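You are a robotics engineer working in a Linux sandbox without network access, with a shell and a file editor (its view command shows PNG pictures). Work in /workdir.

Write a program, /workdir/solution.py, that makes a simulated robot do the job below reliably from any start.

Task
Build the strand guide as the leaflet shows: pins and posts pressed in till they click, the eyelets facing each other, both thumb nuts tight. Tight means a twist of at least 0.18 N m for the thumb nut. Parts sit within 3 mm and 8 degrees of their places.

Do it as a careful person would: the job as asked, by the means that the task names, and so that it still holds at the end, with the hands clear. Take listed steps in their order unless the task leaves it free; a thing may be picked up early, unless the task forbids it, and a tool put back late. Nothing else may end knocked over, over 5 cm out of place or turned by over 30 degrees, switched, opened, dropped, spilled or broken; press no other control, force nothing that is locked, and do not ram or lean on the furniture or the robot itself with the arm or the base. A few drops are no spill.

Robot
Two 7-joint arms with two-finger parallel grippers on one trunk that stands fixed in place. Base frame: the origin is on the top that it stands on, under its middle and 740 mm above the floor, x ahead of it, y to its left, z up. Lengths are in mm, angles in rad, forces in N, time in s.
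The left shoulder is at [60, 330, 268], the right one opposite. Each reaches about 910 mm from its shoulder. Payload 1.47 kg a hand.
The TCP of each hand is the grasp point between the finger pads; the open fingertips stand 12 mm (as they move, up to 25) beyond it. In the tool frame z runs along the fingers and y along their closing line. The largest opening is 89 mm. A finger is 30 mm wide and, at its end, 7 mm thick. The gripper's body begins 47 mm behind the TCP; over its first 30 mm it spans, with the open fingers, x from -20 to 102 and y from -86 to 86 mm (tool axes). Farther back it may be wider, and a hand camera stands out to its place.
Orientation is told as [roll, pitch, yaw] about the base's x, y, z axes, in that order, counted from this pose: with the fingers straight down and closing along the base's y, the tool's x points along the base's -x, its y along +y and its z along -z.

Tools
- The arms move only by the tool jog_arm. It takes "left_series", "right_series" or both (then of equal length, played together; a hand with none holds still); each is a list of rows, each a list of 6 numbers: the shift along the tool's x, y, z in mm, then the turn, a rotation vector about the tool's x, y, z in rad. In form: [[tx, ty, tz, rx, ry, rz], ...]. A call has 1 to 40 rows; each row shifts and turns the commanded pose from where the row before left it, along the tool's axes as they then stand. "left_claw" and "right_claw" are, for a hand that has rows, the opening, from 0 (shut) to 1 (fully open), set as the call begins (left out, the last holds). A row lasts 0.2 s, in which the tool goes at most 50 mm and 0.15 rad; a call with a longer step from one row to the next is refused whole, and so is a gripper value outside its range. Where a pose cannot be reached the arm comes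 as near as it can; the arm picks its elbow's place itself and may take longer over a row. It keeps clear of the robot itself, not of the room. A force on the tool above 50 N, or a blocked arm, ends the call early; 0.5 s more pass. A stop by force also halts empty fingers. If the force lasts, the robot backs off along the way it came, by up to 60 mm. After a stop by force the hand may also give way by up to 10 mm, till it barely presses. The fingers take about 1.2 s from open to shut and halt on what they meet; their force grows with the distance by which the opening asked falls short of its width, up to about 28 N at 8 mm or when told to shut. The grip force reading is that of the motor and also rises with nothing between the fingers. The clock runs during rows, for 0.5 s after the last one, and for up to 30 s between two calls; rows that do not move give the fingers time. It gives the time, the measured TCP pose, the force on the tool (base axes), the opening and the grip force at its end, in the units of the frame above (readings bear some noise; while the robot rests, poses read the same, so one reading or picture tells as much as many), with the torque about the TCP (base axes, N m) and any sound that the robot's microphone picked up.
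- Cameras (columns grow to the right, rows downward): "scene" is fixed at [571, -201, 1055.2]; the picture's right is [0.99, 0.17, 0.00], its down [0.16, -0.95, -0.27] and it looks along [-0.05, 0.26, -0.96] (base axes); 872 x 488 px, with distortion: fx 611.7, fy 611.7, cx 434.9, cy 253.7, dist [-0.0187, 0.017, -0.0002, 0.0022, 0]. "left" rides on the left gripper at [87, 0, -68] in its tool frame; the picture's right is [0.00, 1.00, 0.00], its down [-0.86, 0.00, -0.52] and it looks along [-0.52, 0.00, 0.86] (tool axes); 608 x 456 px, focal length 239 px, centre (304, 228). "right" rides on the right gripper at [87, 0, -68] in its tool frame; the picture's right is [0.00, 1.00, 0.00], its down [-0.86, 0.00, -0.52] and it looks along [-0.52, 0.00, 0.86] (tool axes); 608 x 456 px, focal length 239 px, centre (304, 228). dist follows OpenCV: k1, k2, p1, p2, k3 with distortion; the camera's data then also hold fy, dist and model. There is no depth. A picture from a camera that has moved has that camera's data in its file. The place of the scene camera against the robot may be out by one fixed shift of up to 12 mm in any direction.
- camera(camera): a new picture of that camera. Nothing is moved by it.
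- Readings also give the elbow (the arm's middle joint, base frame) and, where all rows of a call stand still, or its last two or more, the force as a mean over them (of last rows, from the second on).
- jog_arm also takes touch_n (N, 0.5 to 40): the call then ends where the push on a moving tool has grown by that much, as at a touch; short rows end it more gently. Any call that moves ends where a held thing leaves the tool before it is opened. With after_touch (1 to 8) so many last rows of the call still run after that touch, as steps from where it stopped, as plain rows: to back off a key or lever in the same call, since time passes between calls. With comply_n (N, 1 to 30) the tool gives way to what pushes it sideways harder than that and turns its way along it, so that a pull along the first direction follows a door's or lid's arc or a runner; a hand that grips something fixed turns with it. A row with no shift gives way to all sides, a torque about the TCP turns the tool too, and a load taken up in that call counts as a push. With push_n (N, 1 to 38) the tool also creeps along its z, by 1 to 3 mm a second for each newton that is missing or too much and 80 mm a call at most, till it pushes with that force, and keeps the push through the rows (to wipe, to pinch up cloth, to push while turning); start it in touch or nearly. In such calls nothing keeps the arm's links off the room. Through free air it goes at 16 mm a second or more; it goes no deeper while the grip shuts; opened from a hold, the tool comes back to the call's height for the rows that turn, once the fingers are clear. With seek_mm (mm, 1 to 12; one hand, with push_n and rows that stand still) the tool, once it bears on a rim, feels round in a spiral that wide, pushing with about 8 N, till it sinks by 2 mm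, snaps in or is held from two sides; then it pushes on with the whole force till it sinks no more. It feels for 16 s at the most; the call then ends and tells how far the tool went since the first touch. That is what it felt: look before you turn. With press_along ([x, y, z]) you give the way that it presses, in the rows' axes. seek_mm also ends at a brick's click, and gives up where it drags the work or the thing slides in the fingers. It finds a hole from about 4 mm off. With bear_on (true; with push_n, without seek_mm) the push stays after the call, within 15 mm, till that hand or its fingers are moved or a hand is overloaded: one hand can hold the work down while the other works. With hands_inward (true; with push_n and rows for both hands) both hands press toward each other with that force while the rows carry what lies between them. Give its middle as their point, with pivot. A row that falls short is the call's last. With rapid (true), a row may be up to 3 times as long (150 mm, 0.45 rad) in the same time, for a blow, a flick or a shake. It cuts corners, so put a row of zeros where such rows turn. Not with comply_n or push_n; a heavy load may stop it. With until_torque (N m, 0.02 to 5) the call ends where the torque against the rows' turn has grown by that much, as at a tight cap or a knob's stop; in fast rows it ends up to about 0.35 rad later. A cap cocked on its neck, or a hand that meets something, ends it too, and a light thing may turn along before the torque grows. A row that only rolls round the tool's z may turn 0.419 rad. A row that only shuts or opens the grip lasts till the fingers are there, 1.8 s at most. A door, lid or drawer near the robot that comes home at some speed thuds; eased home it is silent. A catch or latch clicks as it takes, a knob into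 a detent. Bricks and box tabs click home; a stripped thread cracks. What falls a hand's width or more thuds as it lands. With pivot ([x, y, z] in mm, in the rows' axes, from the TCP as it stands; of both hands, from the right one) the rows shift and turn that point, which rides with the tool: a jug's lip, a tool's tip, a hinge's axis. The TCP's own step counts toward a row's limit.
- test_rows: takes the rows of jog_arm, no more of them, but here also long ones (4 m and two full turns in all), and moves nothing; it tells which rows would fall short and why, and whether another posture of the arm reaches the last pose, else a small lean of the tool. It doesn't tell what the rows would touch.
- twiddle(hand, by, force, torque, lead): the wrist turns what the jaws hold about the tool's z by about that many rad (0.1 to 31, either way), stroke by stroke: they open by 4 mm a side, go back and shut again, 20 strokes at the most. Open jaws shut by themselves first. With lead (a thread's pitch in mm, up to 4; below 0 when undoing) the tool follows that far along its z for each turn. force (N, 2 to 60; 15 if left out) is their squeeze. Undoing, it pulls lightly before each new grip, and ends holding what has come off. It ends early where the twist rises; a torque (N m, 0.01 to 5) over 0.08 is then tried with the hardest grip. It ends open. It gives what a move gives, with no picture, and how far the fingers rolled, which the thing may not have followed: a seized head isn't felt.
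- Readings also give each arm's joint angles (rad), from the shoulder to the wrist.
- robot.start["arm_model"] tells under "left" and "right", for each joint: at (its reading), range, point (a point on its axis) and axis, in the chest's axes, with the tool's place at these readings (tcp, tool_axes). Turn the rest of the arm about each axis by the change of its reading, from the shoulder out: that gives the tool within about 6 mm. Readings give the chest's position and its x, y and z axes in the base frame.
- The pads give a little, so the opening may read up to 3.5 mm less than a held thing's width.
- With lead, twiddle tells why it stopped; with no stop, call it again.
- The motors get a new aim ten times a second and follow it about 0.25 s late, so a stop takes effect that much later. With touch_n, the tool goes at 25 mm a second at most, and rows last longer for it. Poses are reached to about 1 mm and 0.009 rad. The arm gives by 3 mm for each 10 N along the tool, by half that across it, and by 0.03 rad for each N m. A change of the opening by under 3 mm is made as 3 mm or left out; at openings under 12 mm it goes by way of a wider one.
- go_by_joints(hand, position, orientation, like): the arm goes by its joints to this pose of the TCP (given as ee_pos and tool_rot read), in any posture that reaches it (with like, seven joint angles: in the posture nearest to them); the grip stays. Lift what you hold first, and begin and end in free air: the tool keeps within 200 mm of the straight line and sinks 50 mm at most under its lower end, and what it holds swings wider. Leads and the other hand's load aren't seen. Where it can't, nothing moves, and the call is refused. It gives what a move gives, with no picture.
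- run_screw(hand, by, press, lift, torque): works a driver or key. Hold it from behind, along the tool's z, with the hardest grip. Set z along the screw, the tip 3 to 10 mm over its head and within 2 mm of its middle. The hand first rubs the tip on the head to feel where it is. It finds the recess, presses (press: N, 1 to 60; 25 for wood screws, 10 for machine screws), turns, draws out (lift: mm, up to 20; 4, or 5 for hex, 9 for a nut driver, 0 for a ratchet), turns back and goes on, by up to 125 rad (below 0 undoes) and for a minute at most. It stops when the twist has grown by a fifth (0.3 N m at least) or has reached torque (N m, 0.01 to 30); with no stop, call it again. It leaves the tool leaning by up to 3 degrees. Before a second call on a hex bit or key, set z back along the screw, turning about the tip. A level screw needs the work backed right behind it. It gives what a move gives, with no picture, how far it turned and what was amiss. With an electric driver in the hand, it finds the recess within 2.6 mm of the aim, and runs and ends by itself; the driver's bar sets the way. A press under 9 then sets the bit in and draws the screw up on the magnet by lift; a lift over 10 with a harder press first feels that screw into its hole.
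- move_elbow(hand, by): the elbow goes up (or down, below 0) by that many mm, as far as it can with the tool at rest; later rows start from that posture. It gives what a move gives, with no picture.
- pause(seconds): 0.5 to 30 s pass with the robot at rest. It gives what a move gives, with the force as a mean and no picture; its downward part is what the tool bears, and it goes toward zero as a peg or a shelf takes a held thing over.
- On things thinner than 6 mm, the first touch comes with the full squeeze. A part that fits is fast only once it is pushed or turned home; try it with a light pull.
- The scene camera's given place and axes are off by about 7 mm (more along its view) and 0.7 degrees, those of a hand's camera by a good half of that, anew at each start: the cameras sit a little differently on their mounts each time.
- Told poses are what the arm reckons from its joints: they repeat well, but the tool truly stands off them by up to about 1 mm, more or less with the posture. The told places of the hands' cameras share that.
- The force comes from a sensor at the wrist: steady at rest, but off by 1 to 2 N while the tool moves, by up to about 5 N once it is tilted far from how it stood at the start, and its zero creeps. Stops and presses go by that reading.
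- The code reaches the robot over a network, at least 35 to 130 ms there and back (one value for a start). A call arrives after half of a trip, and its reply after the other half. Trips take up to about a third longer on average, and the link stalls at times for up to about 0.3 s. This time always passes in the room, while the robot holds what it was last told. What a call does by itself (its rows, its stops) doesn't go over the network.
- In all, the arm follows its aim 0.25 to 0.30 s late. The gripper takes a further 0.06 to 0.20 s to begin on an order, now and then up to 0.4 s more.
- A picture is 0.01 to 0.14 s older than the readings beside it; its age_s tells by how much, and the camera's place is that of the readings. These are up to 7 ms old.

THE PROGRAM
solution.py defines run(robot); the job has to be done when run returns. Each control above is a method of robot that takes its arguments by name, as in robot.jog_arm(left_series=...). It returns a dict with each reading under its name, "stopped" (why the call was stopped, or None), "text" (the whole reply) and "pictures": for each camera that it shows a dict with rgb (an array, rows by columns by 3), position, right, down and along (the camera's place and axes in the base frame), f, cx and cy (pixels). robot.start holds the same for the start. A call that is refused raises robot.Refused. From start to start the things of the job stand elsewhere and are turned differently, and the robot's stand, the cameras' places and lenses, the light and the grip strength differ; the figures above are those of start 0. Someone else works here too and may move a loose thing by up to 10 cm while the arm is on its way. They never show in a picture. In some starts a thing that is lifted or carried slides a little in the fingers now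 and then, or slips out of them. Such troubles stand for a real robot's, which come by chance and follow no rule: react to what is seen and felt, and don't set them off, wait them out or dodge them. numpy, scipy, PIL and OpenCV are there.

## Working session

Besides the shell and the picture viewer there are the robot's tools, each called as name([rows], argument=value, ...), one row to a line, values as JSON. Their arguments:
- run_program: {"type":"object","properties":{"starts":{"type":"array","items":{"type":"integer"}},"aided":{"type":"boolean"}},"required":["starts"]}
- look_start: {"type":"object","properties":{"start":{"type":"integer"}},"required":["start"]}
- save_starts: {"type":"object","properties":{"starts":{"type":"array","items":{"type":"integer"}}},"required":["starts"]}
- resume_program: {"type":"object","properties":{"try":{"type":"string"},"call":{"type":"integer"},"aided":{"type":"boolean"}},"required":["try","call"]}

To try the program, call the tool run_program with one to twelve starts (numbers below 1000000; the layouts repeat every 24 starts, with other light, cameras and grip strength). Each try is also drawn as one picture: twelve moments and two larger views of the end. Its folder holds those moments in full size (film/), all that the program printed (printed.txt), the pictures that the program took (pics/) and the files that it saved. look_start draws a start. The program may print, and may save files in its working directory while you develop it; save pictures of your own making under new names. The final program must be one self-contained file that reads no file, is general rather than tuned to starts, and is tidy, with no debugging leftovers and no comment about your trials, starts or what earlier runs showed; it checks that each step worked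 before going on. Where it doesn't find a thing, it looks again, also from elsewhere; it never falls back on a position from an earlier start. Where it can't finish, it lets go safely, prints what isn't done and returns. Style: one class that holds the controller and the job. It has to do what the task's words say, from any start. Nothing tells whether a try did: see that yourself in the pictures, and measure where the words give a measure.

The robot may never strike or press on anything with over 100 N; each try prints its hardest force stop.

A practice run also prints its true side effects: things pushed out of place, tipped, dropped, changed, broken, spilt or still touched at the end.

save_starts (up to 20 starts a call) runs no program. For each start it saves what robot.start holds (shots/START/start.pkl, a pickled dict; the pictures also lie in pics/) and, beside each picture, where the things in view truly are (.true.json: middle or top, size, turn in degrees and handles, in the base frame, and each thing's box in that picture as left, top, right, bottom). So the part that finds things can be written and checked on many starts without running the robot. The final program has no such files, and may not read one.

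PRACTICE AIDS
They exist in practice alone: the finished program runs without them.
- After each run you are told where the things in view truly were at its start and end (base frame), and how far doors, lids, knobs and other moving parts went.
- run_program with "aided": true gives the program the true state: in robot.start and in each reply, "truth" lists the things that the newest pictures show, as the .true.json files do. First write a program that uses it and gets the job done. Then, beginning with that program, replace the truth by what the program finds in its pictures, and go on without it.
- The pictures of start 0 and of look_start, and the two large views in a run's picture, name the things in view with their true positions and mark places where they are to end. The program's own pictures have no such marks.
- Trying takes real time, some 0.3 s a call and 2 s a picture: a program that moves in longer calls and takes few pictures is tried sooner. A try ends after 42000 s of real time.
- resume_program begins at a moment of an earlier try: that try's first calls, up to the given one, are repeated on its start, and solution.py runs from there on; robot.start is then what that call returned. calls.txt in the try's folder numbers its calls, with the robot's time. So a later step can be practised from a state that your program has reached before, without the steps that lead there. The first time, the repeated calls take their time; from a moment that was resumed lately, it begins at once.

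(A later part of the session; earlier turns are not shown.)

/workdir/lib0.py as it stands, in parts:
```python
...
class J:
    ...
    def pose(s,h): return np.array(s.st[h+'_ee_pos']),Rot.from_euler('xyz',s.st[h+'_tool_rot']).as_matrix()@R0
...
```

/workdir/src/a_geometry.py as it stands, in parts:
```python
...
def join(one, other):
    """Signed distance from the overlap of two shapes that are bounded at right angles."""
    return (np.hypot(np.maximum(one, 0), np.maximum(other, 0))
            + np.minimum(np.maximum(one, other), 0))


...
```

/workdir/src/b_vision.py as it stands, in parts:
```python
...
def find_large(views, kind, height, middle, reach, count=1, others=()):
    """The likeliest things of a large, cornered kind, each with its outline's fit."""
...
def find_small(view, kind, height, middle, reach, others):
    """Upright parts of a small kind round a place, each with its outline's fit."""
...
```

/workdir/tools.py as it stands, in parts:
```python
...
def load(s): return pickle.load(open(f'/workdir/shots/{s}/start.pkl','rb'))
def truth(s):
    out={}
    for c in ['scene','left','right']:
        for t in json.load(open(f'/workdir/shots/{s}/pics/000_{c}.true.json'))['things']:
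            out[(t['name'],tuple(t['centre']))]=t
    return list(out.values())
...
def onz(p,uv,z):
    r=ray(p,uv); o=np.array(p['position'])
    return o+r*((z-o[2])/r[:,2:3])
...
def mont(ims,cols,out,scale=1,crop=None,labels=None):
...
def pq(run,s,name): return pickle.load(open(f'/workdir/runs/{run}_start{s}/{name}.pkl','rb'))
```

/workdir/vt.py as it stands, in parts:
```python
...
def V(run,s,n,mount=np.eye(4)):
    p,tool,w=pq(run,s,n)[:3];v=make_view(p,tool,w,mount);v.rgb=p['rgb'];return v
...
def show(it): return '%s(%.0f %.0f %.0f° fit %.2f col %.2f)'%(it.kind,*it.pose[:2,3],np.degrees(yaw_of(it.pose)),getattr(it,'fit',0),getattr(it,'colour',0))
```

```bash
cd /workdir && cat src/c_motion.py dev0.py vt.py tools.py
```

```text
class StrandGuide:
    """The controller and the job."""

    def __init__(self, robot):
        self.robot = robot
        self.state = robot.start
        self.arms = {}
        for hand in HANDS:
            arm = Record(**{key: np.array(value, float)
                            for key, value in robot.start["arm_model"][hand].items()})
            arm.chest = np.array(robot.start["chest position"], float)
            arm.axis_sign = arm.axis[0, 2]
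            self.arms[hand] = arm
        self.aim = {hand: self.tool(hand) for hand in HANDS}
        self.swung = {hand: False for hand in HANDS}
        self.mount = {hand: np.eye(4) for hand in HANDS}
        self.cast = {}
        self.leaflet = None
        self.base = None
        self.trays = []
        self.parts = []

    # ------------------------------------------------------------ readings

    def call(self, name, **arguments):
        self.state = getattr(self.robot, name)(**arguments)
        return self.state

    def tool(self, hand):
        axes = Rotation.from_euler("xyz", self.state[hand + "_tool_rot"]).as_matrix()
        return rigid(axes @ FINGERS_DOWN, self.state[hand + "_ee_pos"])

    def joints(self, hand):
        return np.array(self.state[hand + "_joint angles"])

    def force(self, hand):
        return np.array(self.state[hand + "_ft_force"])

    def opening(self, hand):
        return float(np.clip(self.state[hand + "_gripper_width"], 0, FULL_OPENING))

    def things(self, without=None):
        known = [self.base] + self.trays + self.parts
        return [item for item in known if item is not None and item is not without]

    # ------------------------------------------------------------ short moves

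    def move(self, hand, pose, step=40.0, **options):
        """Goes straight to a pose; tells whether it got there without a stop."""
        start = self.aim[hand]
        turn = Rotation.from_matrix(start[:3, :3].T @ pose[:3, :3]).as_rotvec()
        shift = pose[:3, 3] - start[:3, 3]
        count = int(np.clip(np.ceil(max(norm(shift) / step, norm(turn) / 0.14)), 1, 39))
        axes = [start[:3, :3] @ Rotation.from_rotvec(turn * i / count).as_matrix()
                for i in range(count)]
        rows = [[*(a.T @ shift / count), *(turn / count)] for a in axes] + [[0.0] * 6]
        self.call("jog_arm", **{hand + "_series": np.array(rows).tolist()}, **options)
        self.aim[hand] = pose.copy()
        if self.state["stopped"]:
            self.aim[hand][:3, 3] = self.tool(hand)[:3, 3]
        return not self.state["stopped"]

    def shift(self, hand, by, **options):
        return self.move(hand, frame(*by) @ self.aim[hand], **options)

    def settle(self, hand, pose):
        """Trims the hand's place in free air by what its reading is off."""
        for _ in range(2):
            error = pose[:3, 3] - self.tool(hand)[:3, 3]
            if norm(error) > 0.7:
                self.shift(hand, error)

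    def grip(self, hand, opening):
        self.call("jog_arm", **{hand + "_series": [[0.0] * 6],
                                hand + "_claw": min(1.0, opening / FULL_OPENING)})

    # ------------------------------------------------------------ planned moves

    def gaps(self, hand, joints, opening, without=None, load=None):
        """The least room round the arm, and round the fingers and what they hold."""
        middles, radii, tool = arm_spheres(self.arms[hand], joints)
        tips = finger_points(opening) if load is None else np.vstack([finger_points(opening), load])
        tips = apply(tool, tips)
        room = middles[..., 2] - radii
        tip_room = tips[..., 2].min(1) + 4
        for name in HANDS:
            column = np.hypot(*(middles[:, -10:, :2] - self.arms[name].point[0, :2]).T).T - 62
            room[:, -10:] = np.minimum(room[:, -10:],
                                       join(column, middles[:, -10:, 2] - 330) - radii[-10:])
        trunk = np.hypot(middles[..., 0] - 40, middles[..., 1]) - 45 - radii
        other = HANDS[1 - HANDS.index(hand)]
        others, sizes, _ = arm_spheres(self.arms[other], self.joints(other)[None])
        apart = norm(middles[:, :, None] - others[0], axis=-1) - sizes
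        room = np.minimum(room, np.minimum(trunk, apart.min(2) - radii - 15))
        if self.leaflet:
            room = np.minimum(room, gap_to(self.leaflet, middles) - radii)
            room[:, 0] = np.minimum(room[:, 0], gap_to(self.leaflet, tips).min(1))
        for item in self.things(without):
            reach = max(np.hypot(s[0], s[1]) + np.hypot(s[4], s[5]) for s in item.solids) + 140
            near = norm(tool[:, :3, 3] - item.pose[:3, 3], axis=1) < reach
            if near.any():
                body = gap_to(item, middles[near, -7:]) - radii[-7:]
                tip_room[near] = np.minimum(tip_room[near], np.minimum(
                    gap_to(item, tips[near]).min(1), body.min(1)))
        return room.min(1), tip_room

    def rate(self, hand, poses, swung, opening, without=None):
        """The cost of holding the tool at each of these poses, and the joint angles."""
        joints, reached = solve(self.arms[hand], poses, swung)
        cost = np.full(len(poses), 1000.0)
        if reached.any():
            room, tip_room = self.gaps(hand, joints[reached], opening, without)
            cost[reached] = (strain(self.arms[hand], joints[reached])
                             + 6 * ramp(room, 35, 5) ** 2 + 1.5 * np.maximum(5 - room, 0)
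                             + 6 * ramp(tip_room, 6, 1) ** 2 + 15 * np.maximum(1 - tip_room, 0))
        return cost, joints

    def hop(self, hand, joints, pose=None, splits=2):
        """Goes by the joints to that posture, in shorter legs where the robot refuses."""
        if pose is None:
            pose = chain(self.arms[hand], joints[None])[0][0]
        orientation = Rotation.from_matrix(pose[:3, :3] @ FINGERS_DOWN).as_euler("xyz")
        try:
            self.call("go_by_joints", hand=hand, position=pose[:3, 3].tolist(),
                      orientation=orientation.tolist(), like=joints.tolist())
        except self.robot.Refused:
            return bool(splits
                        and self.hop(hand, (self.joints(hand) + joints) / 2, None, splits - 1)
                        and self.hop(hand, joints, pose, splits - 1))
        there = norm(self.tool(hand)[:3, 3] - pose[:3, 3]) < 6 and not self.state["stopped"]
        self.aim[hand] = pose.copy() if there else self.tool(hand)
        return there

    def follow(self, hand, goal, pose=None, carried=None):
        """Takes the lowest way to a posture that leaves room all along."""
        start = self.joints(hand)
        lift = np.eye(7)[1] * (1 if self.swung[hand] else -1)
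        ways = [[start, goal]]
        for by in (0.12, 0.25, 0.4, 0.6):
            ways += [[start, (start + goal) / 2 + by * lift, goal],
                     [start, start + by * lift, goal + by * lift, goal]]
        load = None if carried is None else apply(carried.held, hull(carried.solids))
        best, best_room = None, -np.inf
        for way in ways:
            path = np.vstack([np.linspace(a, b, 24) for a, b in zip(way, way[1:])])
            room = np.minimum(*self.gaps(hand, path, self.opening(hand), carried, load))
            if room.min() > best_room + 2:
                best, best_room = way, room.min()
            if best_room > min(18, room[0] - 3, room[-1] - 3):
                break
        return (all(self.hop(hand, joints) for joints in best[1:-1])
                and self.hop(hand, goal, pose))

    def go(self, hand, pose, carried=None):
        joints, reached = solve(self.arms[hand], pose[None], self.swung[hand])
        return bool(reached[0]) and self.follow(hand, joints[0], pose, carried)

    def swing(self, hand):
        """Turns the shoulder half way round, or back, with the hand high up."""
        sign = -self.arms[hand].axis_sign
        postures = [np.array([sign * a, 0.3, -sign * a, 1.0, 0, 1.3, 0])
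                    for a in np.linspace(0, 3.0, 9)]
        postures += [postures[-1] - np.eye(7)[1] * by for by in (0.3, 0.6)]
        if self.swung[hand]:
            postures.reverse()
        self.follow(hand, postures[0])
        for joints in postures[1:]:
            self.hop(hand, joints)
        self.swung[hand] = bool(abs(self.joints(hand)[0]) > 1.5)

    def park(self, hand):
        """Takes the hand up and aside, out of the other one's way."""
        side = np.sign(self.arms[hand].point[0, 1])
        if self.tool(hand)[2, 3] < 400 or side * self.tool(hand)[1, 3] < 380:
            self.go(hand, frame(560, side * 430, 450, -side * 0.6) @ rigid(leaning(0.3), 0))

    def hover(self, hand, target, distance, heading=None, leans=(0.15, 0.38, 0.6)):
        """Brings the hand's camera over a point; tells whether it could."""
        sight = np.array([-np.sin(CAMERA_PITCH - 0.16), 0, np.cos(CAMERA_PITCH - 0.16)])
        stands = np.array([rigid(leaning(lean), -leaning(lean) @ (CAMERA_PLACE + distance * sight))
                           for lean in leans])
        poses = (frame(*target, HEADINGS)[:, None] @ stands).reshape(-1, 4, 4)
        cost, joints = self.rate(hand, poses, self.swung[hand], self.opening(hand))
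        cost += np.tile(20 * (np.array(leans) - 0.38) ** 2, len(HEADINGS))
        cost += 0.3 * abs(joints - self.joints(hand)).max(1)
        if heading is not None:
            cost += 3 * abs(wrap(yaw_of(poses) - heading))
        best = cost.argmin()
        return cost[best] < 30 and self.follow(hand, joints[best], poses[best])


import pickle
def run(robot):
    j=StrandGuide(robot)
    def snap(h,name):
        r=robot.camera(camera=h);pickle.dump((r['pictures'][h],j.tool(h),j.opening(h),r.get('truth')),open(name+'.pkl','wb'))
    for h in HANDS: j.shift(h,(0,0,max(0,400-j.tool(h)[2,3])))
    j.park('right')
    for k,t in enumerate([(380,230,250),(660,300,0)]):
        j.hover('left',t,500) or print('no');snap('left','L%d'%k)
    T={t['name']:t['centre'] for t in robot.start['truth']}
    (j.hover('left',np.r_[np.add(T['roller guard'],T['spacer sleeve'])[:2]/2,10],290));snap('left','L2')
    j.park('left')
    for k,t in enumerate([(300,-250,0),(450,0,250)]):
        j.hover('right',t,500) or print('no');snap('right','R%d'%k)
    c=np.mean([t['centre'] for t in robot.start['truth'] if t['name'] in('axle pin','grooved roller')],0)
    (j.hover('right',c,290));snap('right','R2')
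    j.park('right');r=robot.camera(camera='scene');pickle.dump(r['pictures']['scene'],open('S.pkl','wb'))
from tools import *
import time,sys
exec(open('/workdir/src/a_geometry.py').read()+open('/workdir/src/b_vision.py').read())
np.set_printoptions(suppress=True,precision=2,linewidth=200)
def V(run,s,n,mount=np.eye(4)):
    p,tool,w=pq(run,s,n)[:3];v=make_view(p,tool,w,mount);v.rgb=p['rgb'];return v
def draw(v,items,scale=1,others=None):
    im=cv2.resize(v.rgb,None,fx=scale,fy=scale,interpolation=cv2.INTER_CUBIC)
    for it in items:
        P,_=outline(v,it,[o for o in (others or []) if o is not it])
        for u in project(v,apply(it.pose,P)): cv2.circle(im,tuple(((u+.5)*scale-.5).round().astype(int).tolist()),1 if scale>1 else 0,(255,0,255),-1)
    return im
def show(it): return '%s(%.0f %.0f %.0f° fit %.2f col %.2f)'%(it.kind,*it.pose[:2,3],np.degrees(yaw_of(it.pose)),getattr(it,'fit',0),getattr(it,'colour',0))
import pickle, json, numpy as np, cv2
from PIL import Image
def load(s): return pickle.load(open(f'/workdir/shots/{s}/start.pkl','rb'))
def truth(s):
    out={}
    for c in ['scene','left','right']:
        for t in json.load(open(f'/workdir/shots/{s}/pics/000_{c}.true.json'))['things']:
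            out[(t['name'],tuple(t['centre']))]=t
    return list(out.values())
def ray(p,uv):
    uv=np.array(uv,float).reshape(-1,1,2)
    K=np.array([[p['f'],0,p['cx']],[0,p.get('fy',p['f']),p['cy']],[0,0,1]])
    n=cv2.undistortPoints(uv,K,np.array(p.get('dist',np.zeros(5)),float)).reshape(-1,2)
    return n[:,:1]*np.array(p['right'])+n[:,1:]*np.array(p['down'])+np.array(p['along'])
def onz(p,uv,z):
    r=ray(p,uv); o=np.array(p['position'])
    return o+r*((z-o[2])/r[:,2:3])
import glob,os
def pic(path):
    d=json.load(open(path.replace('.png','.json'))); d['rgb']=np.array(Image.open(path).convert('RGB'))
    for k in ['position','right','down','along']: d[k]=np.array(d[k],float)
    return d
def mont(ims,cols,out,scale=1,crop=None,labels=None):
    L=[]
    for k,i in enumerate(ims):
        lab=labels[k] if labels else None
        if isinstance(i,str):
            lab=lab or os.path.basename(i)[:-4]; i=np.array(Image.open(i).convert('RGB'))
        if crop: i=i[crop[1]:crop[3],crop[0]:crop[2]]
        if i.ndim==2: i=np.dstack([i]*3)
        i=cv2.resize(np.ascontiguousarray(i),None,fx=scale,fy=scale,interpolation=cv2.INTER_CUBIC if scale>1 else cv2.INTER_AREA)
        if lab: cv2.putText(i,str(lab),(3,14),0,0.5,(255,255,0),1)
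        L.append(i)
    h=max(i.shape[0] for i in L); w=max(i.shape[1] for i in L)
    rows=-(-len(L)//cols); M=np.zeros((rows*h,cols*w,3),np.uint8)
    for k,i in enumerate(L): M[k//cols*h:k//cols*h+i.shape[0],k%cols*w:k%cols*w+i.shape[1]]=i
    Image.fromarray(M).save(out)
def pk(run,name): return pickle.load(open(glob.glob(f'/workdir/runs/{run}*/**/{name}.pkl',recursive=True)[0],'rb'))
def pq(run,s,name): return pickle.load(open(f'/workdir/runs/{run}_start{s}/{name}.pkl','rb'))
```

```bash
cd /workdir && cat lib0.py; ls runs | tail -40; ls runs/020_start0; nproc; free -g
```

```text
import numpy as np, pickle, cv2, os
from scipy.spatial.transform import Rotation as Rot
from scipy.optimize import least_squares
np.set_printoptions(suppress=True,precision=2,linewidth=150)
R0=np.diag([-1.,1.,-1.]); d=np.radians; UP=np.array([0,0,1.])
def ori(yaw,tilt=0.):
    return Rot.from_euler('z',yaw).as_matrix()@Rot.from_euler('y',-tilt).as_matrix()@R0
def fk(m,q):
    R=np.eye(3);t=np.array([0,0,268.])
    for p,a,dd in zip(np.array(m['point']),np.array(m['axis']),np.array(q)-m['at']):
        Q=Rot.from_rotvec(a/np.linalg.norm(a)*dd).as_matrix(); t=t+R@(p-Q@p);R=R@Q
    return R@m['tcp']+t,R@np.array(m['tool_axes']).T
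class J:
    def __init__(s,robot):
        s.r=robot; s.st=robot.start; s.M=robot.start.get('arm_model') or pickle.load(open('/workdir/shots/0/start.pkl','rb'))['arm_model']
        s.aim={h:s.pose(h) for h in ('left','right')}
    def pose(s,h): return np.array(s.st[h+'_ee_pos']),Rot.from_euler('xyz',s.st[h+'_tool_rot']).as_matrix()@R0
    def F(s,h): return np.array(s.st[h+'_ft_force'])
    def rep(s,h,tag,p=None,R=None):
        r=s.st;q,Q=s.pose(h)
        extra=[l for l in r['text'].split('\n') if not l.startswith(('left','right','chest','time_s','stop'))]
        print(tag,h[0],q,'' if p is None else 'err %s %.3f'%((q-p).round(1),Rot.from_matrix(Q.T@R).magnitude()),'F',r[h+'_ft_force'],'w',r[h+'_gripper_width'],(r['stopped'] or '')[:70],extra or '', np.array(r[h+'_joint angles']) if tag in('go','J') else '')
    def move(s,h,p,R=None,step=40,tag='mv',free=True,**kw):
        p0,Ra=s.aim[h]; p=np.array(p,float); R=Ra if R is None else R
        w=Rot.from_matrix(Ra.T@R).as_rotvec()
        n=int(max(1,np.ceil(np.linalg.norm(p-p0)/step),np.ceil(np.linalg.norm(w)/0.14)))
        rows=[]
        for i in range(n):
            Ri=Ra@Rot.from_rotvec(w*i/n).as_matrix()
            rows.append([*(Ri.T@(p-p0)/n),*(w/n)])
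        s.st=s.r.jog_arm(**{h+'_series':np.array(rows+[[0]*6]).tolist()},**kw); s.rep(h,tag,p,R)
        s.aim[h]=(p,R)
        if s.st['stopped']: s.aim[h]=(s.pose(h)[0],R)
        elif free and np.linalg.norm(s.pose(h)[0]-p)>2:
            s.aim[h]=s.pose(h); s.move(h,p,R,free=False)
    def by(s,h,v,**kw): s.move(h,s.aim[h][0]+v,free=False,**kw)
    def still(s,h,n=2,tag='still',**kw):
        s.st=s.r.jog_arm(**{h+'_series':[[0]*6]*n},**kw); s.rep(h,tag)
    def ik(s,h,p,R,flip=0):
        m=s.M[h];lo,hi=np.array(m['range']).T;sg=m['axis'][0][2]
        v=np.array(p[:2])-m['point'][0][:2];az=np.arctan2(v[1],v[0])
        rel=(np.arctan2(R[1,1],R[0,1])-np.pi/2-az)%(2*np.pi)
        seed=np.array([az,0.1,0,1.9,0,1.2,np.pi-rel])
        if flip: seed=np.array([az+.8*flip,-.2,-.7*flip,2.8,2.8*flip,-.5,(2*np.pi-rel-2.8*flip)%(2*np.pi)-np.pi])
        seed[::2]*=sg
        def f(q):
            a,b=fk(m,q);return np.r_[(a-p),300*Rot.from_matrix(b@R.T).as_rotvec(),(q-seed)*.3]
        r=least_squares(f,np.clip(seed,lo+.1,hi-.1),bounds=(lo+.05,hi-.05));return r.x
    def hop(s,h,q,a=None,b=None):
        if a is None: a,b=fk(s.M[h],q)
        s.st=s.r.go_by_joints(hand=h,position=list(map(float,a)),orientation=Rot.from_matrix(b@R0).as_euler('xyz').tolist(),like=q.tolist())
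    def go(s,h,p,R,flip=0):
        q=s.ik(h,p,R,flip);q0=np.array(s.st[h+'_joint angles'])
        if abs(q-q0)[4]>1.6:
            az=.4
            A=np.array([az+.84,-.26,-.71,2.49,2.92,-.86,0]);B=np.array([az,-.19,0,2.49,0,.85,0])
            if flip: A,B=B,A
            A[6]=q0[6];B[6]=q[6]
            for t in np.linspace(0,1,11): s.hop(h,A+(B-A)*t)
        s.hop(h,q,p,R);s.rep(h,'go',np.array(p),R)
        s.aim[h]=(np.array(p,float),R)
    def grip(s,h,w,n=1):
        s.st=s.r.jog_arm(**{h+'_series':[[0]*6]*n,h+'_claw':w/89.}); s.rep(h,'grip')
    def cam(s,h,name):
        r=s.r.camera(camera=h); p,R=s.pose(h if h!='scene' else 'left')
        pickle.dump((r['pictures'][h],p,R),open(name+'.pkl','wb')); return r['pictures'][h]
    def pick(s,h,top,z,R,w,name,flip=0,dx=0):
        H=130
        s.move(h,[*s.aim[h][0][:2],max(H,s.aim[h][0][2])])
        p=np.array([top[0],top[1],z])-R[:,0]*dx
        s.go(h,[*p[:2],H],R,flip);s.grip(h,w)
        s.move(h,[*p[:2],top[2]+35]); s.cam(h,name+'_pre')
        s.move(h,p,step=8,touch_n=8);s.grip(h,0);s.cam(h,name+'_got')
        a,b=s.pose(h);held=b.T@(np.array(top)-a);held[1]=0
        s.move(h,[*p[:2],H]);return held
    def unload(s,h):
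        for i in range(6):
            F=s.F(h)
            if np.linalg.norm(F)<3: break
            s.by(h,F/2.2,tag='unload')
        s.aim[h]=(s.pose(h)[0],s.aim[h][1])
    def place(s,h,held,top,depth,R,name,press=0):
        top=np.array(top);p=top-R@held
        s.go(h,[*p[:2],s.aim[h][0][2]],R)
        s.move(h,p+UP*(depth+12));s.cam(h,name+'_hov')
        for dz in (4,4):
            a,b=s.pose(h);e=top-(a+b@held);s.by(h,[e[0],e[1],-dz],tag='fine')
        a,b=s.pose(h);print('miss',top-(a+b@held))
        s.move(h,[*s.aim[h][0][:2],p[2]-2],step=2,touch_n=4,tag='touch',free=False)
        left=s.pose(h)[0][2]-p[2];print('left',left)
        if left>depth-1.5:
            s.still(h,3,push_n=10,seek_mm=4,press_along=(R.T@-UP).tolist(),tag='seek')
        for i in range(14):
            F=s.F(h);left=s.pose(h)[0][2]-p[2]
            if 'snap' in s.st['text'] or F[2]>(press or 6): break
            s.by(h,[F[0]/2.2,F[1]/2.2,-3],tag='press')
        print(name,'left',s.pose(h)[0][2]-p[2])
        s.unload(h);s.cam(h,name+'_in')
    def leave(s,h,w,name):
        s.grip(h,w);s.move(h,[*s.aim[h][0][:2],130]);s.cam(h,name+'_done')
def base(x,y,z): return Rot.from_euler('z',.636).as_matrix()@[x,y,0]+[444.3,112.66,z]
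HOLES=[(30,16.5),(-30,16.5),(60,-16.5),(0,-16.5),(-60,-16.5)]
002_start1
004_start0
005_start0
006_start0
007_start0
008_start0
009_start0
010_start0
011_start0
012_start0
013_start0
014_start0
014_start11
014_start18
015_start18
017_start14
017_start9
019_start0
020_start0
020_start15
020_start19
020_start2
020_start3
020_start33
020_start35
020_start4
020_start44
020_start6
020_start62
020_start8
L0.pkl
L1.pkl
L2.pkl
R0.pkl
R1.pkl
R2.pkl
S.pkl
calls.txt
film
film.png
pics
printed.txt
solution.py
2
               total        used        free      shared  buff/cache   available
Mem:               3           0           3           0           0           3
Swap:              0           0           0
```

View /workdir/start0/pics/000_scene.png

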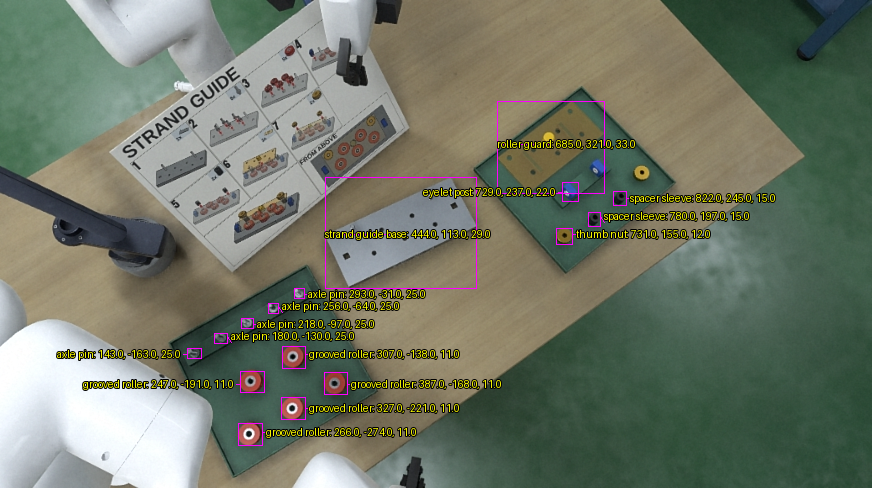

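```bash
cd /workdir && cat > tmp/t1.py <<'EOF'
from vt import *
ims=[];labs=[]
for s in [0,2,3,4,6,8]:
    for n in ['L2','R2']:
        p=pq('020',s,n)[0]; ims.append(p['rgb']);labs.append('%d %s'%(s,n))
mont(ims,3,'tmp/m.png',1,labels=labs)
print(pq('020',0,'R2')[3][:2])
print(pq('020',0,'R2')[0].keys())
EOF
python3 - < tmp/t1.py
```

```text
[{'name': 'strand guide base', 'centre': [444.0, 113.0, 29.0], 'size': [250.0, 104.0, 58.0], 'yaw': 36.0, 'tilt': 0, 'foot_top_z': [0.0, 58.0]}, {'name': 'grooved roller', 'centre': [266.0, -274.0, 11.0], 'size': [36.0, 36.0, 14.0], 'yaw': 41.0, 'tilt': 0, 'foot_top_z': [4.0, 18.0]}]
dict_keys(['position', 'right', 'down', 'along', 'f', 'cx', 'cy', 'age_s', 'rgb'])
```

View /workdir/tmp/m.png

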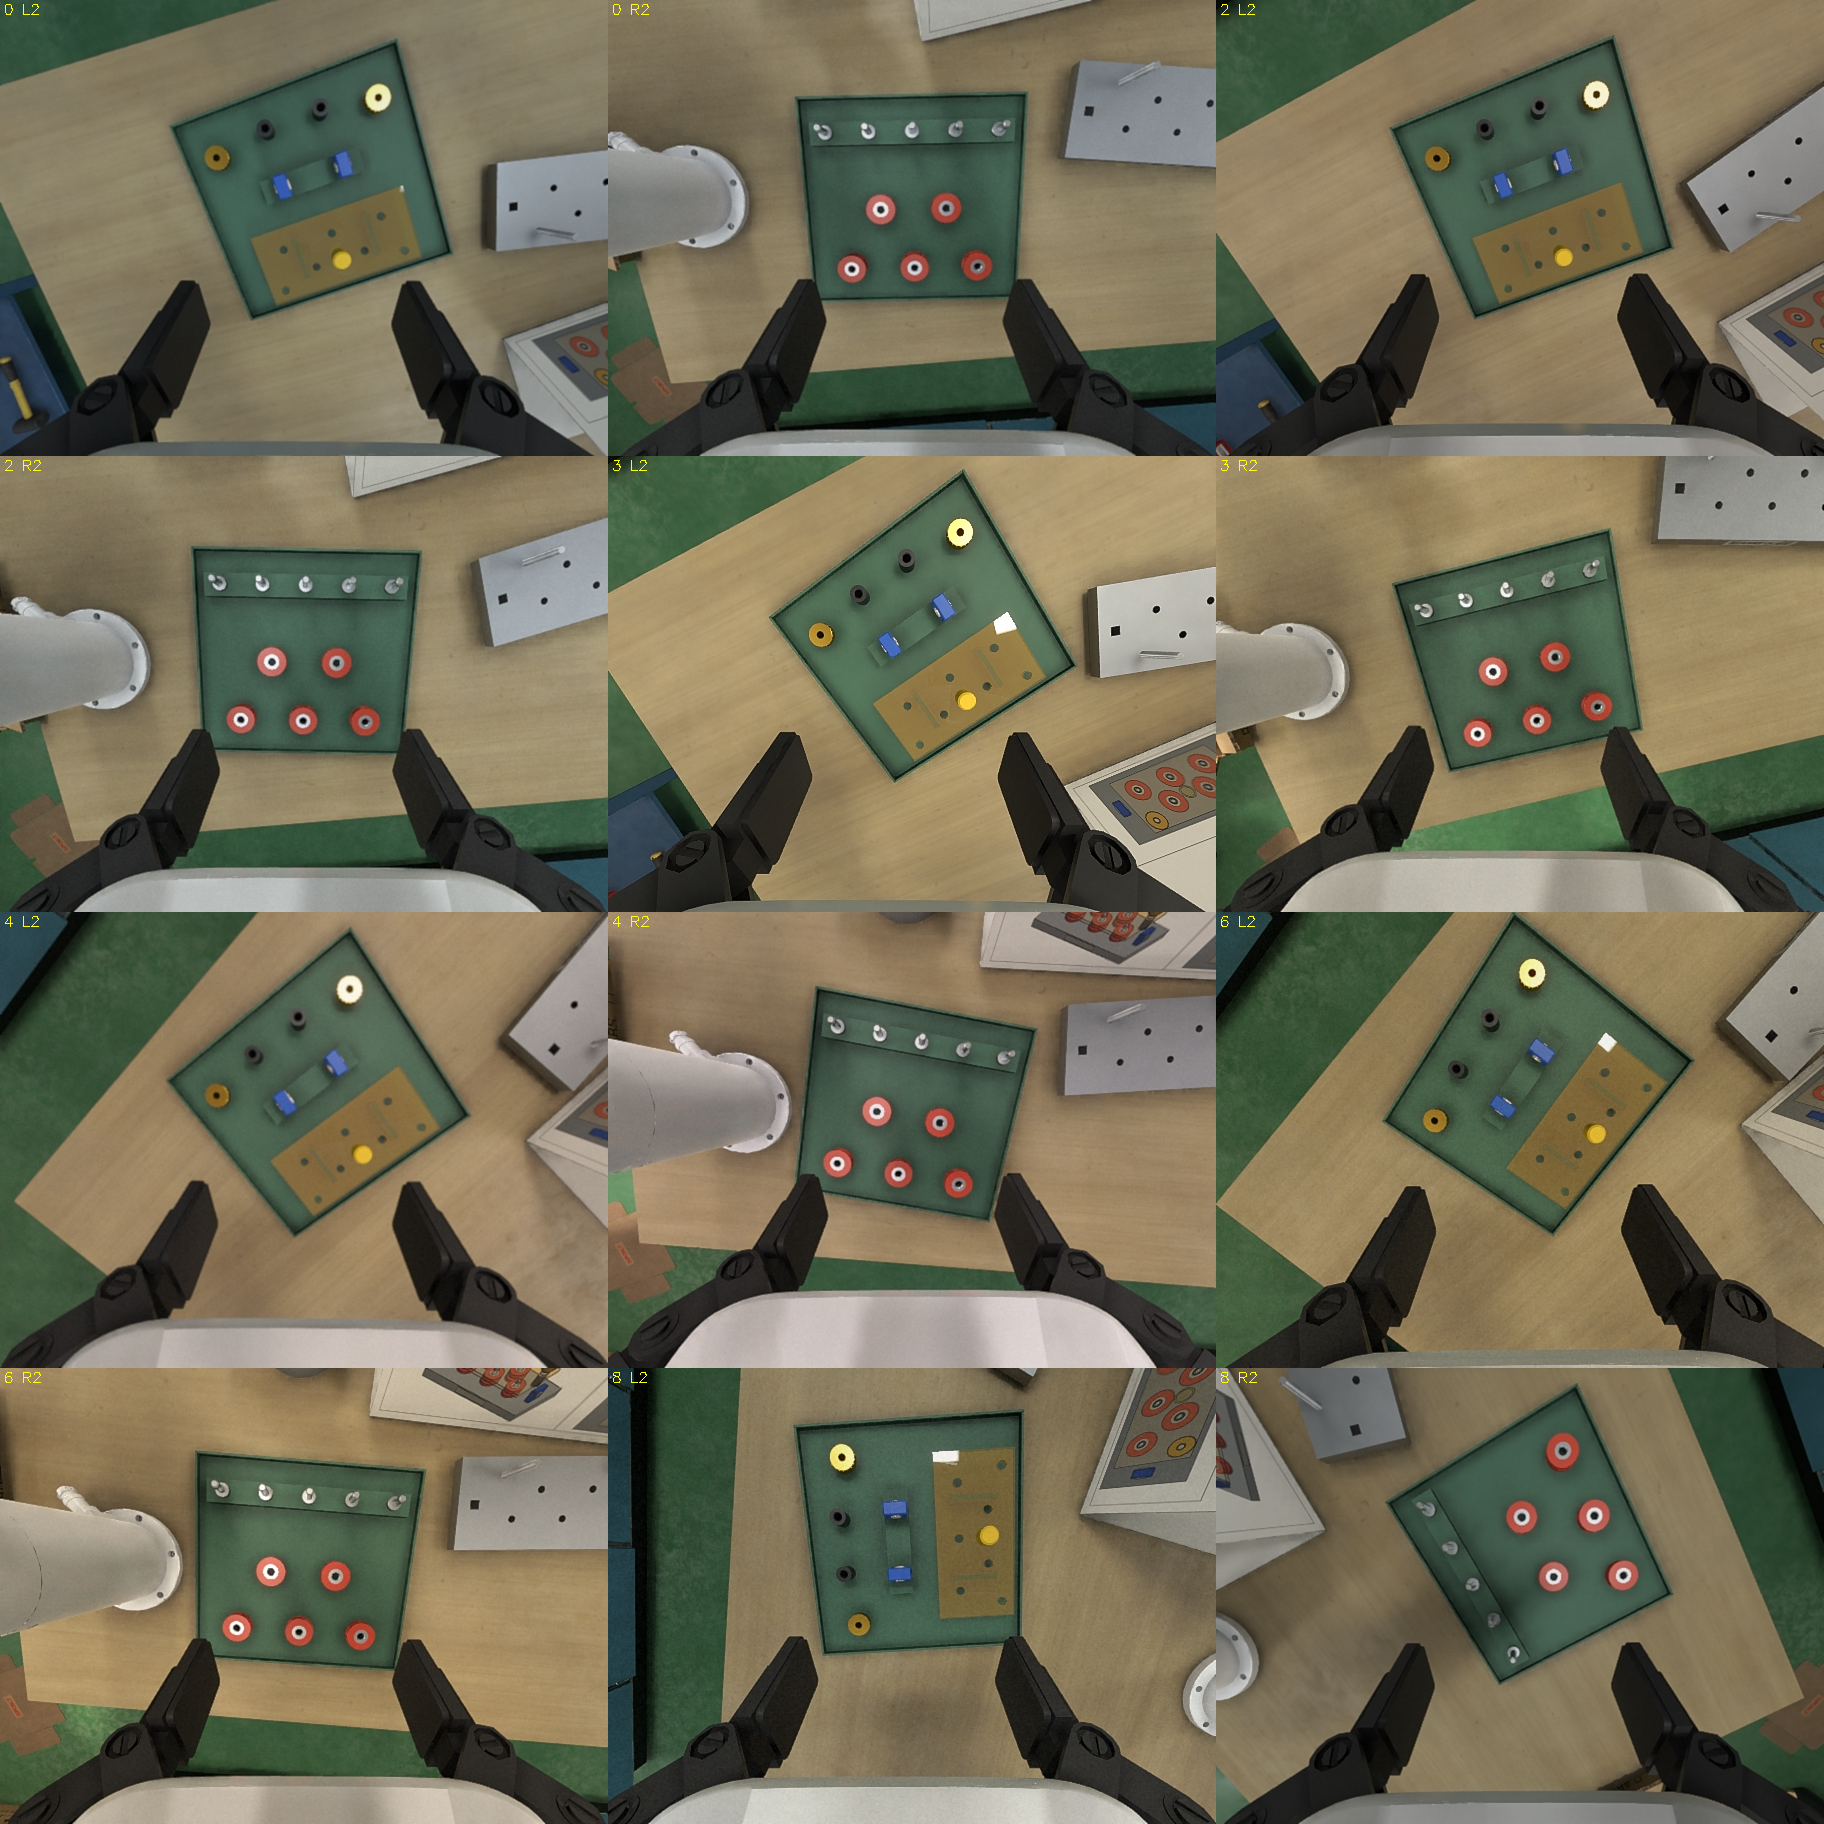

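```bash
cd /workdir && cat > tmp/t2.py <<'EOF'
from vt import *
L=pickle.load(open('tmp/large.pkl','rb'))
H=dict(pin=5,roller=4,post=5,sleeve=4,guard=20,nut=4)
N={'axle pin':'pin','grooved roller':'roller','eyelet post':'post','spacer sleeve':'sleeve','roller guard':'guard','thumb nut':'nut'}
for s in [0,3,8,33,62]:
  T=truth(s)
  for n in ['L2','R2']:
    v=V('020',s,n); t0=time.time()
    mid=onz(pq('020',s,n)[0],[304,190],10)[0]
    trays=find_large([v],'tray',0,mid,80)
    tr=trays[0]
    T2=[t for t in T+(pq('020',s,n)[3] or []) if t['name'] in N]
    print(s,n,show(tr))
    for k in H:
        its=find_large([v],'guard',20,tr.pose[:3,3],130) if k=='guard' else find_small(v,k,H[k],tr.pose[:3,3],190,[])
        out=[]
        for it in its:
            d=[np.hypot(*(np.array(t['centre'][:2])-it.pose[:2,3])) for t in T2 if N[t['name']]==k]
            out.append('%s%.2f/%.2f'%('*%.0f:'%min(d) if d and min(d)<10 else '',it.fit,it.colour))
        print('   ',k,' '.join(out))
    print('  t',round(time.time()-t0,1))
EOF
python3 - < tmp/t2.py
```

```text
0 L2 tray(807 218 49° fit 0.34 col 0.66)
    pin 0.41/0.57 0.48/0.64 0.15/0.15 0.07/0.28 0.06/0.00 -0.01/0.02
    roller 
    post *2:0.58/1.00 0.53/1.00
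    sleeve *2:0.49/0.34 *2:0.57/0.72 0.06/0.25 0.17/-0.60 0.08/-0.53 0.05/0.45 -0.01/0.03 0.04/-0.20 -0.02/0.01 -0.01/0.12 -0.02/0.13 0.01/0.10
    guard *2:0.58/1.00
    nut *3:0.71/1.56 0.67/1.00 0.34/0.93
  t 0.7
0 R2 tray(274 -162 41° fit 0.59 col 1.00)
    pin *2:0.58/1.00 *2:0.60/1.00 *2:0.56/1.00 *2:0.50/1.00 *3:0.41/1.00 0.37/0.99 0.52/1.00 0.55/1.00 0.39/1.00 0.30/0.88 0.15/0.53 0.14/0.45
    roller *2:0.75/1.00 *1:0.75/1.00 *2:0.66/1.00 *2:0.76/1.00 *2:0.79/1.00 0.12/0.09 0.07/0.16 0.07/0.13 0.02/-0.05 0.10/0.16 0.09/0.10 0.06/0.07
    post 
    sleeve 0.02/0.90 0.10/0.14 0.09/0.50 0.03/0.09 0.09/0.28 0.03/0.30 0.06/0.37 0.06/0.48 0.03/0.36 0.03/-0.02 0.31/-0.61 0.03/0.02
    guard 
    nut 0.37/0.47 0.10/0.40 0.38/0.44 0.06/0.22 0.18/0.32 0.14/0.34 0.40/0.37 0.23/0.20 0.12/0.14 0.09/0.19 0.05/0.27 0.28/0.20
  t 0.7
3 L2 tray(745 280 -125° fit 0.52 col 0.49)
    pin 0.33/0.41 0.45/0.59 0.29/0.91 0.15/0.58 0.01/0.38 0.10/0.03 0.14/0.39 0.12/-0.00 0.18/0.21 0.22/0.09
    roller 
    post *3:0.59/1.00 0.53/1.00
    sleeve *3:0.56/0.40 *3:0.58/0.72 0.05/0.91 0.04/0.80 -0.05/1.08 0.07/0.47 0.05/0.58 0.03/0.24 0.03/0.31 0.05/0.22 0.19/-0.17 0.00/-0.01
    guard *4:0.59/1.00
    nut *3:0.70/1.35 0.67/1.00 0.30/0.93 0.23/0.60 0.17/0.33 0.11/0.19
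  t 0.6
3 R2 tray(303 -168 43° fit 0.52 col 1.00)
    pin *2:0.54/1.00 *2:0.54/1.00 *2:0.57/1.00 *4:0.41/1.00 *6:0.44/1.00 0.36/0.96 0.55/1.00 0.31/0.89 0.39/1.00 0.55/1.00 0.11/0.31 0.23/0.35
    roller *3:0.73/1.00 *3:0.70/1.00 *1:0.76/1.00 *5:0.66/1.00 *3:0.73/1.00 *10:0.05/-0.08 0.08/0.16 0.04/-0.12 0.05/0.05 *10:0.09/0.17 0.07/0.14 0.04/0.13
    post 
    sleeve 0.09/0.91 0.11/0.71 0.08/0.69 0.07/-0.43 -0.03/0.08 0.01/0.49 0.08/0.32 0.05/-0.06 0.00/0.03 0.05/-0.17 0.09/-0.15 0.02/0.06
    guard 
    nut 0.39/0.39 0.09/0.46 0.40/0.39 0.10/-0.00 0.29/0.22 0.24/0.19 0.16/0.16 0.25/0.15 0.39/0.22 0.04/0.16 0.09/0.09 0.04/0.11
  t 0.8
8 L2 tray(517 209 103° fit 0.54 col 1.00)
    pin 0.33/0.46 0.41/0.57 0.03/0.85 0.14/0.41 0.09/0.33 0.02/0.39 0.11/-1.00 0.09/0.50 0.14/0.00 0.12/0.32
    roller 
    post *4:0.52/1.00 0.44/1.00
    sleeve *3:0.47/0.38 *4:0.53/0.72 0.03/0.92 0.08/0.39 0.08/0.68 0.08/0.24 0.10/0.19 0.02/0.07 -0.00/0.13 0.09/0.42 -0.01/0.24 0.03/0.07
    guard *6:0.52/0.96
    nut *2:0.68/1.61 0.69/1.00 0.27/0.86 0.15/0.17 0.20/0.47 0.07/-0.10 0.01/0.09 0.04/0.08
  t 0.6
8 R2 tray(507 -429 88° fit 0.55 col 0.50)
    pin *2:0.40/1.00 *1:0.50/1.00 *1:0.46/1.00 *2:0.43/1.00 0.39/1.00 0.37/0.99 *2:0.58/1.00 0.35/0.98 0.55/1.00 0.57/1.00 0.12/0.44 0.11/0.28
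    roller *1:0.76/1.00 *1:0.77/1.00 *0:0.77/1.00 *0:0.75/1.00 *2:0.78/1.00 0.01/-0.10 0.12/0.15 0.09/0.17 0.06/0.14 0.13/0.08 0.05/0.16 -0.02/-0.15
    post 
    sleeve 0.05/0.09 0.10/0.74 0.10/0.74 0.04/0.14 0.11/0.12 0.04/0.60 -0.04/0.06 -0.02/0.56 0.10/0.47 0.15/0.04 0.02/0.12 0.08/0.41
    guard 
    nut 0.38/0.49 0.38/0.51 0.42/0.51 0.38/0.38 0.25/0.16 0.34/0.14
  t 0.6
33 L2 tray(729 294 47° fit 0.54 col 0.96)
    pin 0.40/0.60 0.45/0.67 0.27/0.53 0.12/0.67 0.08/0.31 0.11/0.17 0.09/0.29 0.09/0.15 0.15/0.00 0.16/0.21 0.08/0.58
    roller 
    post *4:0.52/1.00 0.50/1.00
    sleeve *4:0.46/0.32 *2:0.53/0.71 0.05/1.08 0.13/0.68 0.06/0.54 0.15/0.38 0.12/0.17 0.01/-1.00 -0.03/-0.38 0.09/0.28 -0.04/-0.15 0.05/0.67
    guard *4:0.54/0.86
    nut *5:0.69/1.69 0.66/1.00 0.30/0.80 0.24/0.32 0.18/0.27 0.10/0.17 0.13/0.17
  t 0.6
33 R2 tray(269 -155 48° fit 0.62 col 1.00)
    pin *1:0.61/1.00 *2:0.63/1.00 *2:0.60/1.00 *2:0.46/1.00 *2:0.47/1.00 0.55/0.98 0.36/0.99 0.38/1.00 0.51/1.00 0.34/0.94 0.14/0.43 0.11/0.33
    roller *1:0.74/1.00 *2:0.69/1.00 *1:0.74/1.00 *1:0.76/1.00 *1:0.80/1.00 0.08/-0.14 0.15/0.08 0.09/0.17 0.10/0.15 0.09/-0.02 *8:0.17/0.34 0.10/0.08
    post 
    sleeve 0.11/0.68 0.08/0.73 0.12/-0.06 0.01/0.03 0.05/0.36 0.03/-1.00 0.05/0.29 0.01/0.36 -0.02/0.36 0.07/-0.06 0.02/0.45 0.11/0.37
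    guard 
    nut 0.40/0.55 0.46/0.59 0.14/0.37 0.09/0.19 0.21/0.41 0.27/0.24 0.12/0.24 0.34/0.17 0.36/0.17 0.19/0.23 0.29/0.18 0.11/0.15
  t 0.7
62 L2 tray(739 279 40° fit 0.40 col 0.78)
    pin 0.35/0.45 0.39/0.59 0.05/0.32 0.09/0.19 0.10/0.00
    roller 
    post *3:0.58/1.00 0.51/1.00 0.12/-0.19
    sleeve *3:0.52/0.73 *4:0.48/0.32 0.09/-1.00 0.08/0.93 0.03/0.79 0.05/0.86 0.05/0.61 0.06/0.59 0.03/0.59 0.12/0.10 0.01/-0.07 0.02/-0.16
    guard *4:0.52/1.00
    nut *4:0.68/1.46 0.63/1.00 0.27/0.92
  t 0.6
62 R2 tray(291 -169 33° fit 0.59 col 1.00)
    pin 0.41/1.00 0.59/0.99 *7:0.58/1.00 *7:0.52/1.00 *6:0.46/1.00 *6:0.46/1.00 *6:0.55/1.00 0.35/0.99 0.30/0.88 0.51/1.00 0.11/0.47 0.14/0.28
    roller *8:0.75/1.00 *8:0.76/1.00 *8:0.79/1.00 *8:0.69/1.00 *7:0.76/1.00 0.09/-0.01 0.09/0.09 0.03/-0.16 *7:0.10/-0.02 0.01/-0.12 0.04/0.15 0.01/-0.11
    post 
    sleeve 0.07/0.75 0.06/0.18 0.07/0.52 0.02/0.01 0.02/0.05 0.01/0.43 -0.01/-0.08 0.06/-0.04 0.09/0.51 0.01/0.02 0.09/-0.04 0.06/-0.15
    guard 
    nut 0.08/0.41 0.37/0.34 0.05/0.21 0.39/0.36 0.35/0.26 0.17/0.20 0.26/0.06 0.15/0.29 0.22/0.17 0.31/0.12
  t 0.7
```

```bash
cd /workdir && df -h . | tail -1; ls runs/012_start0 | tr '\n' ' '; ls runs/020_start0/pics | head -5; head -5 runs/020_start0/calls.txt | cut -c1-200; python3 - <<'EOF'
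from tools import *
import glob
ims=[];labs=[]
for n in ['post0_pre','post0_hov','post0_done','post1_pre','post1_hov','post1_done']:
    f=glob.glob('/workdir/runs/01[12]*/%s.pkl'%n)[-1]
    ims.append(pickle.load(open(f,'rb'))[0]['rgb']);labs.append(n)
mont(ims,3,'tmp/m.png',1,labels=labs)
EOF
```

```text
/dev/vda        252G  2.2G   79G   3% /
calls.txt film film.png guard_done.pkl guard_got.pkl guard_hov.pkl guard_in.pkl guard_pre.pkl guard_up.pkl nut_got.pkl nut_hov.pkl nut_pre.pkl nut_touch.pkl nut_tw0.pkl nut_tw1.pkl nut_tw2.pkl nut_tw3.pkl pics printed.txt solution.py 000_left.json
000_left.png
000_right.json
000_right.png
000_scene.json
1 1.2 s jog_arm
2 3.0 s jog_arm
3 8.1 s go_by_joints
4 11.4 s go_by_joints
5 11.5 s camera
```

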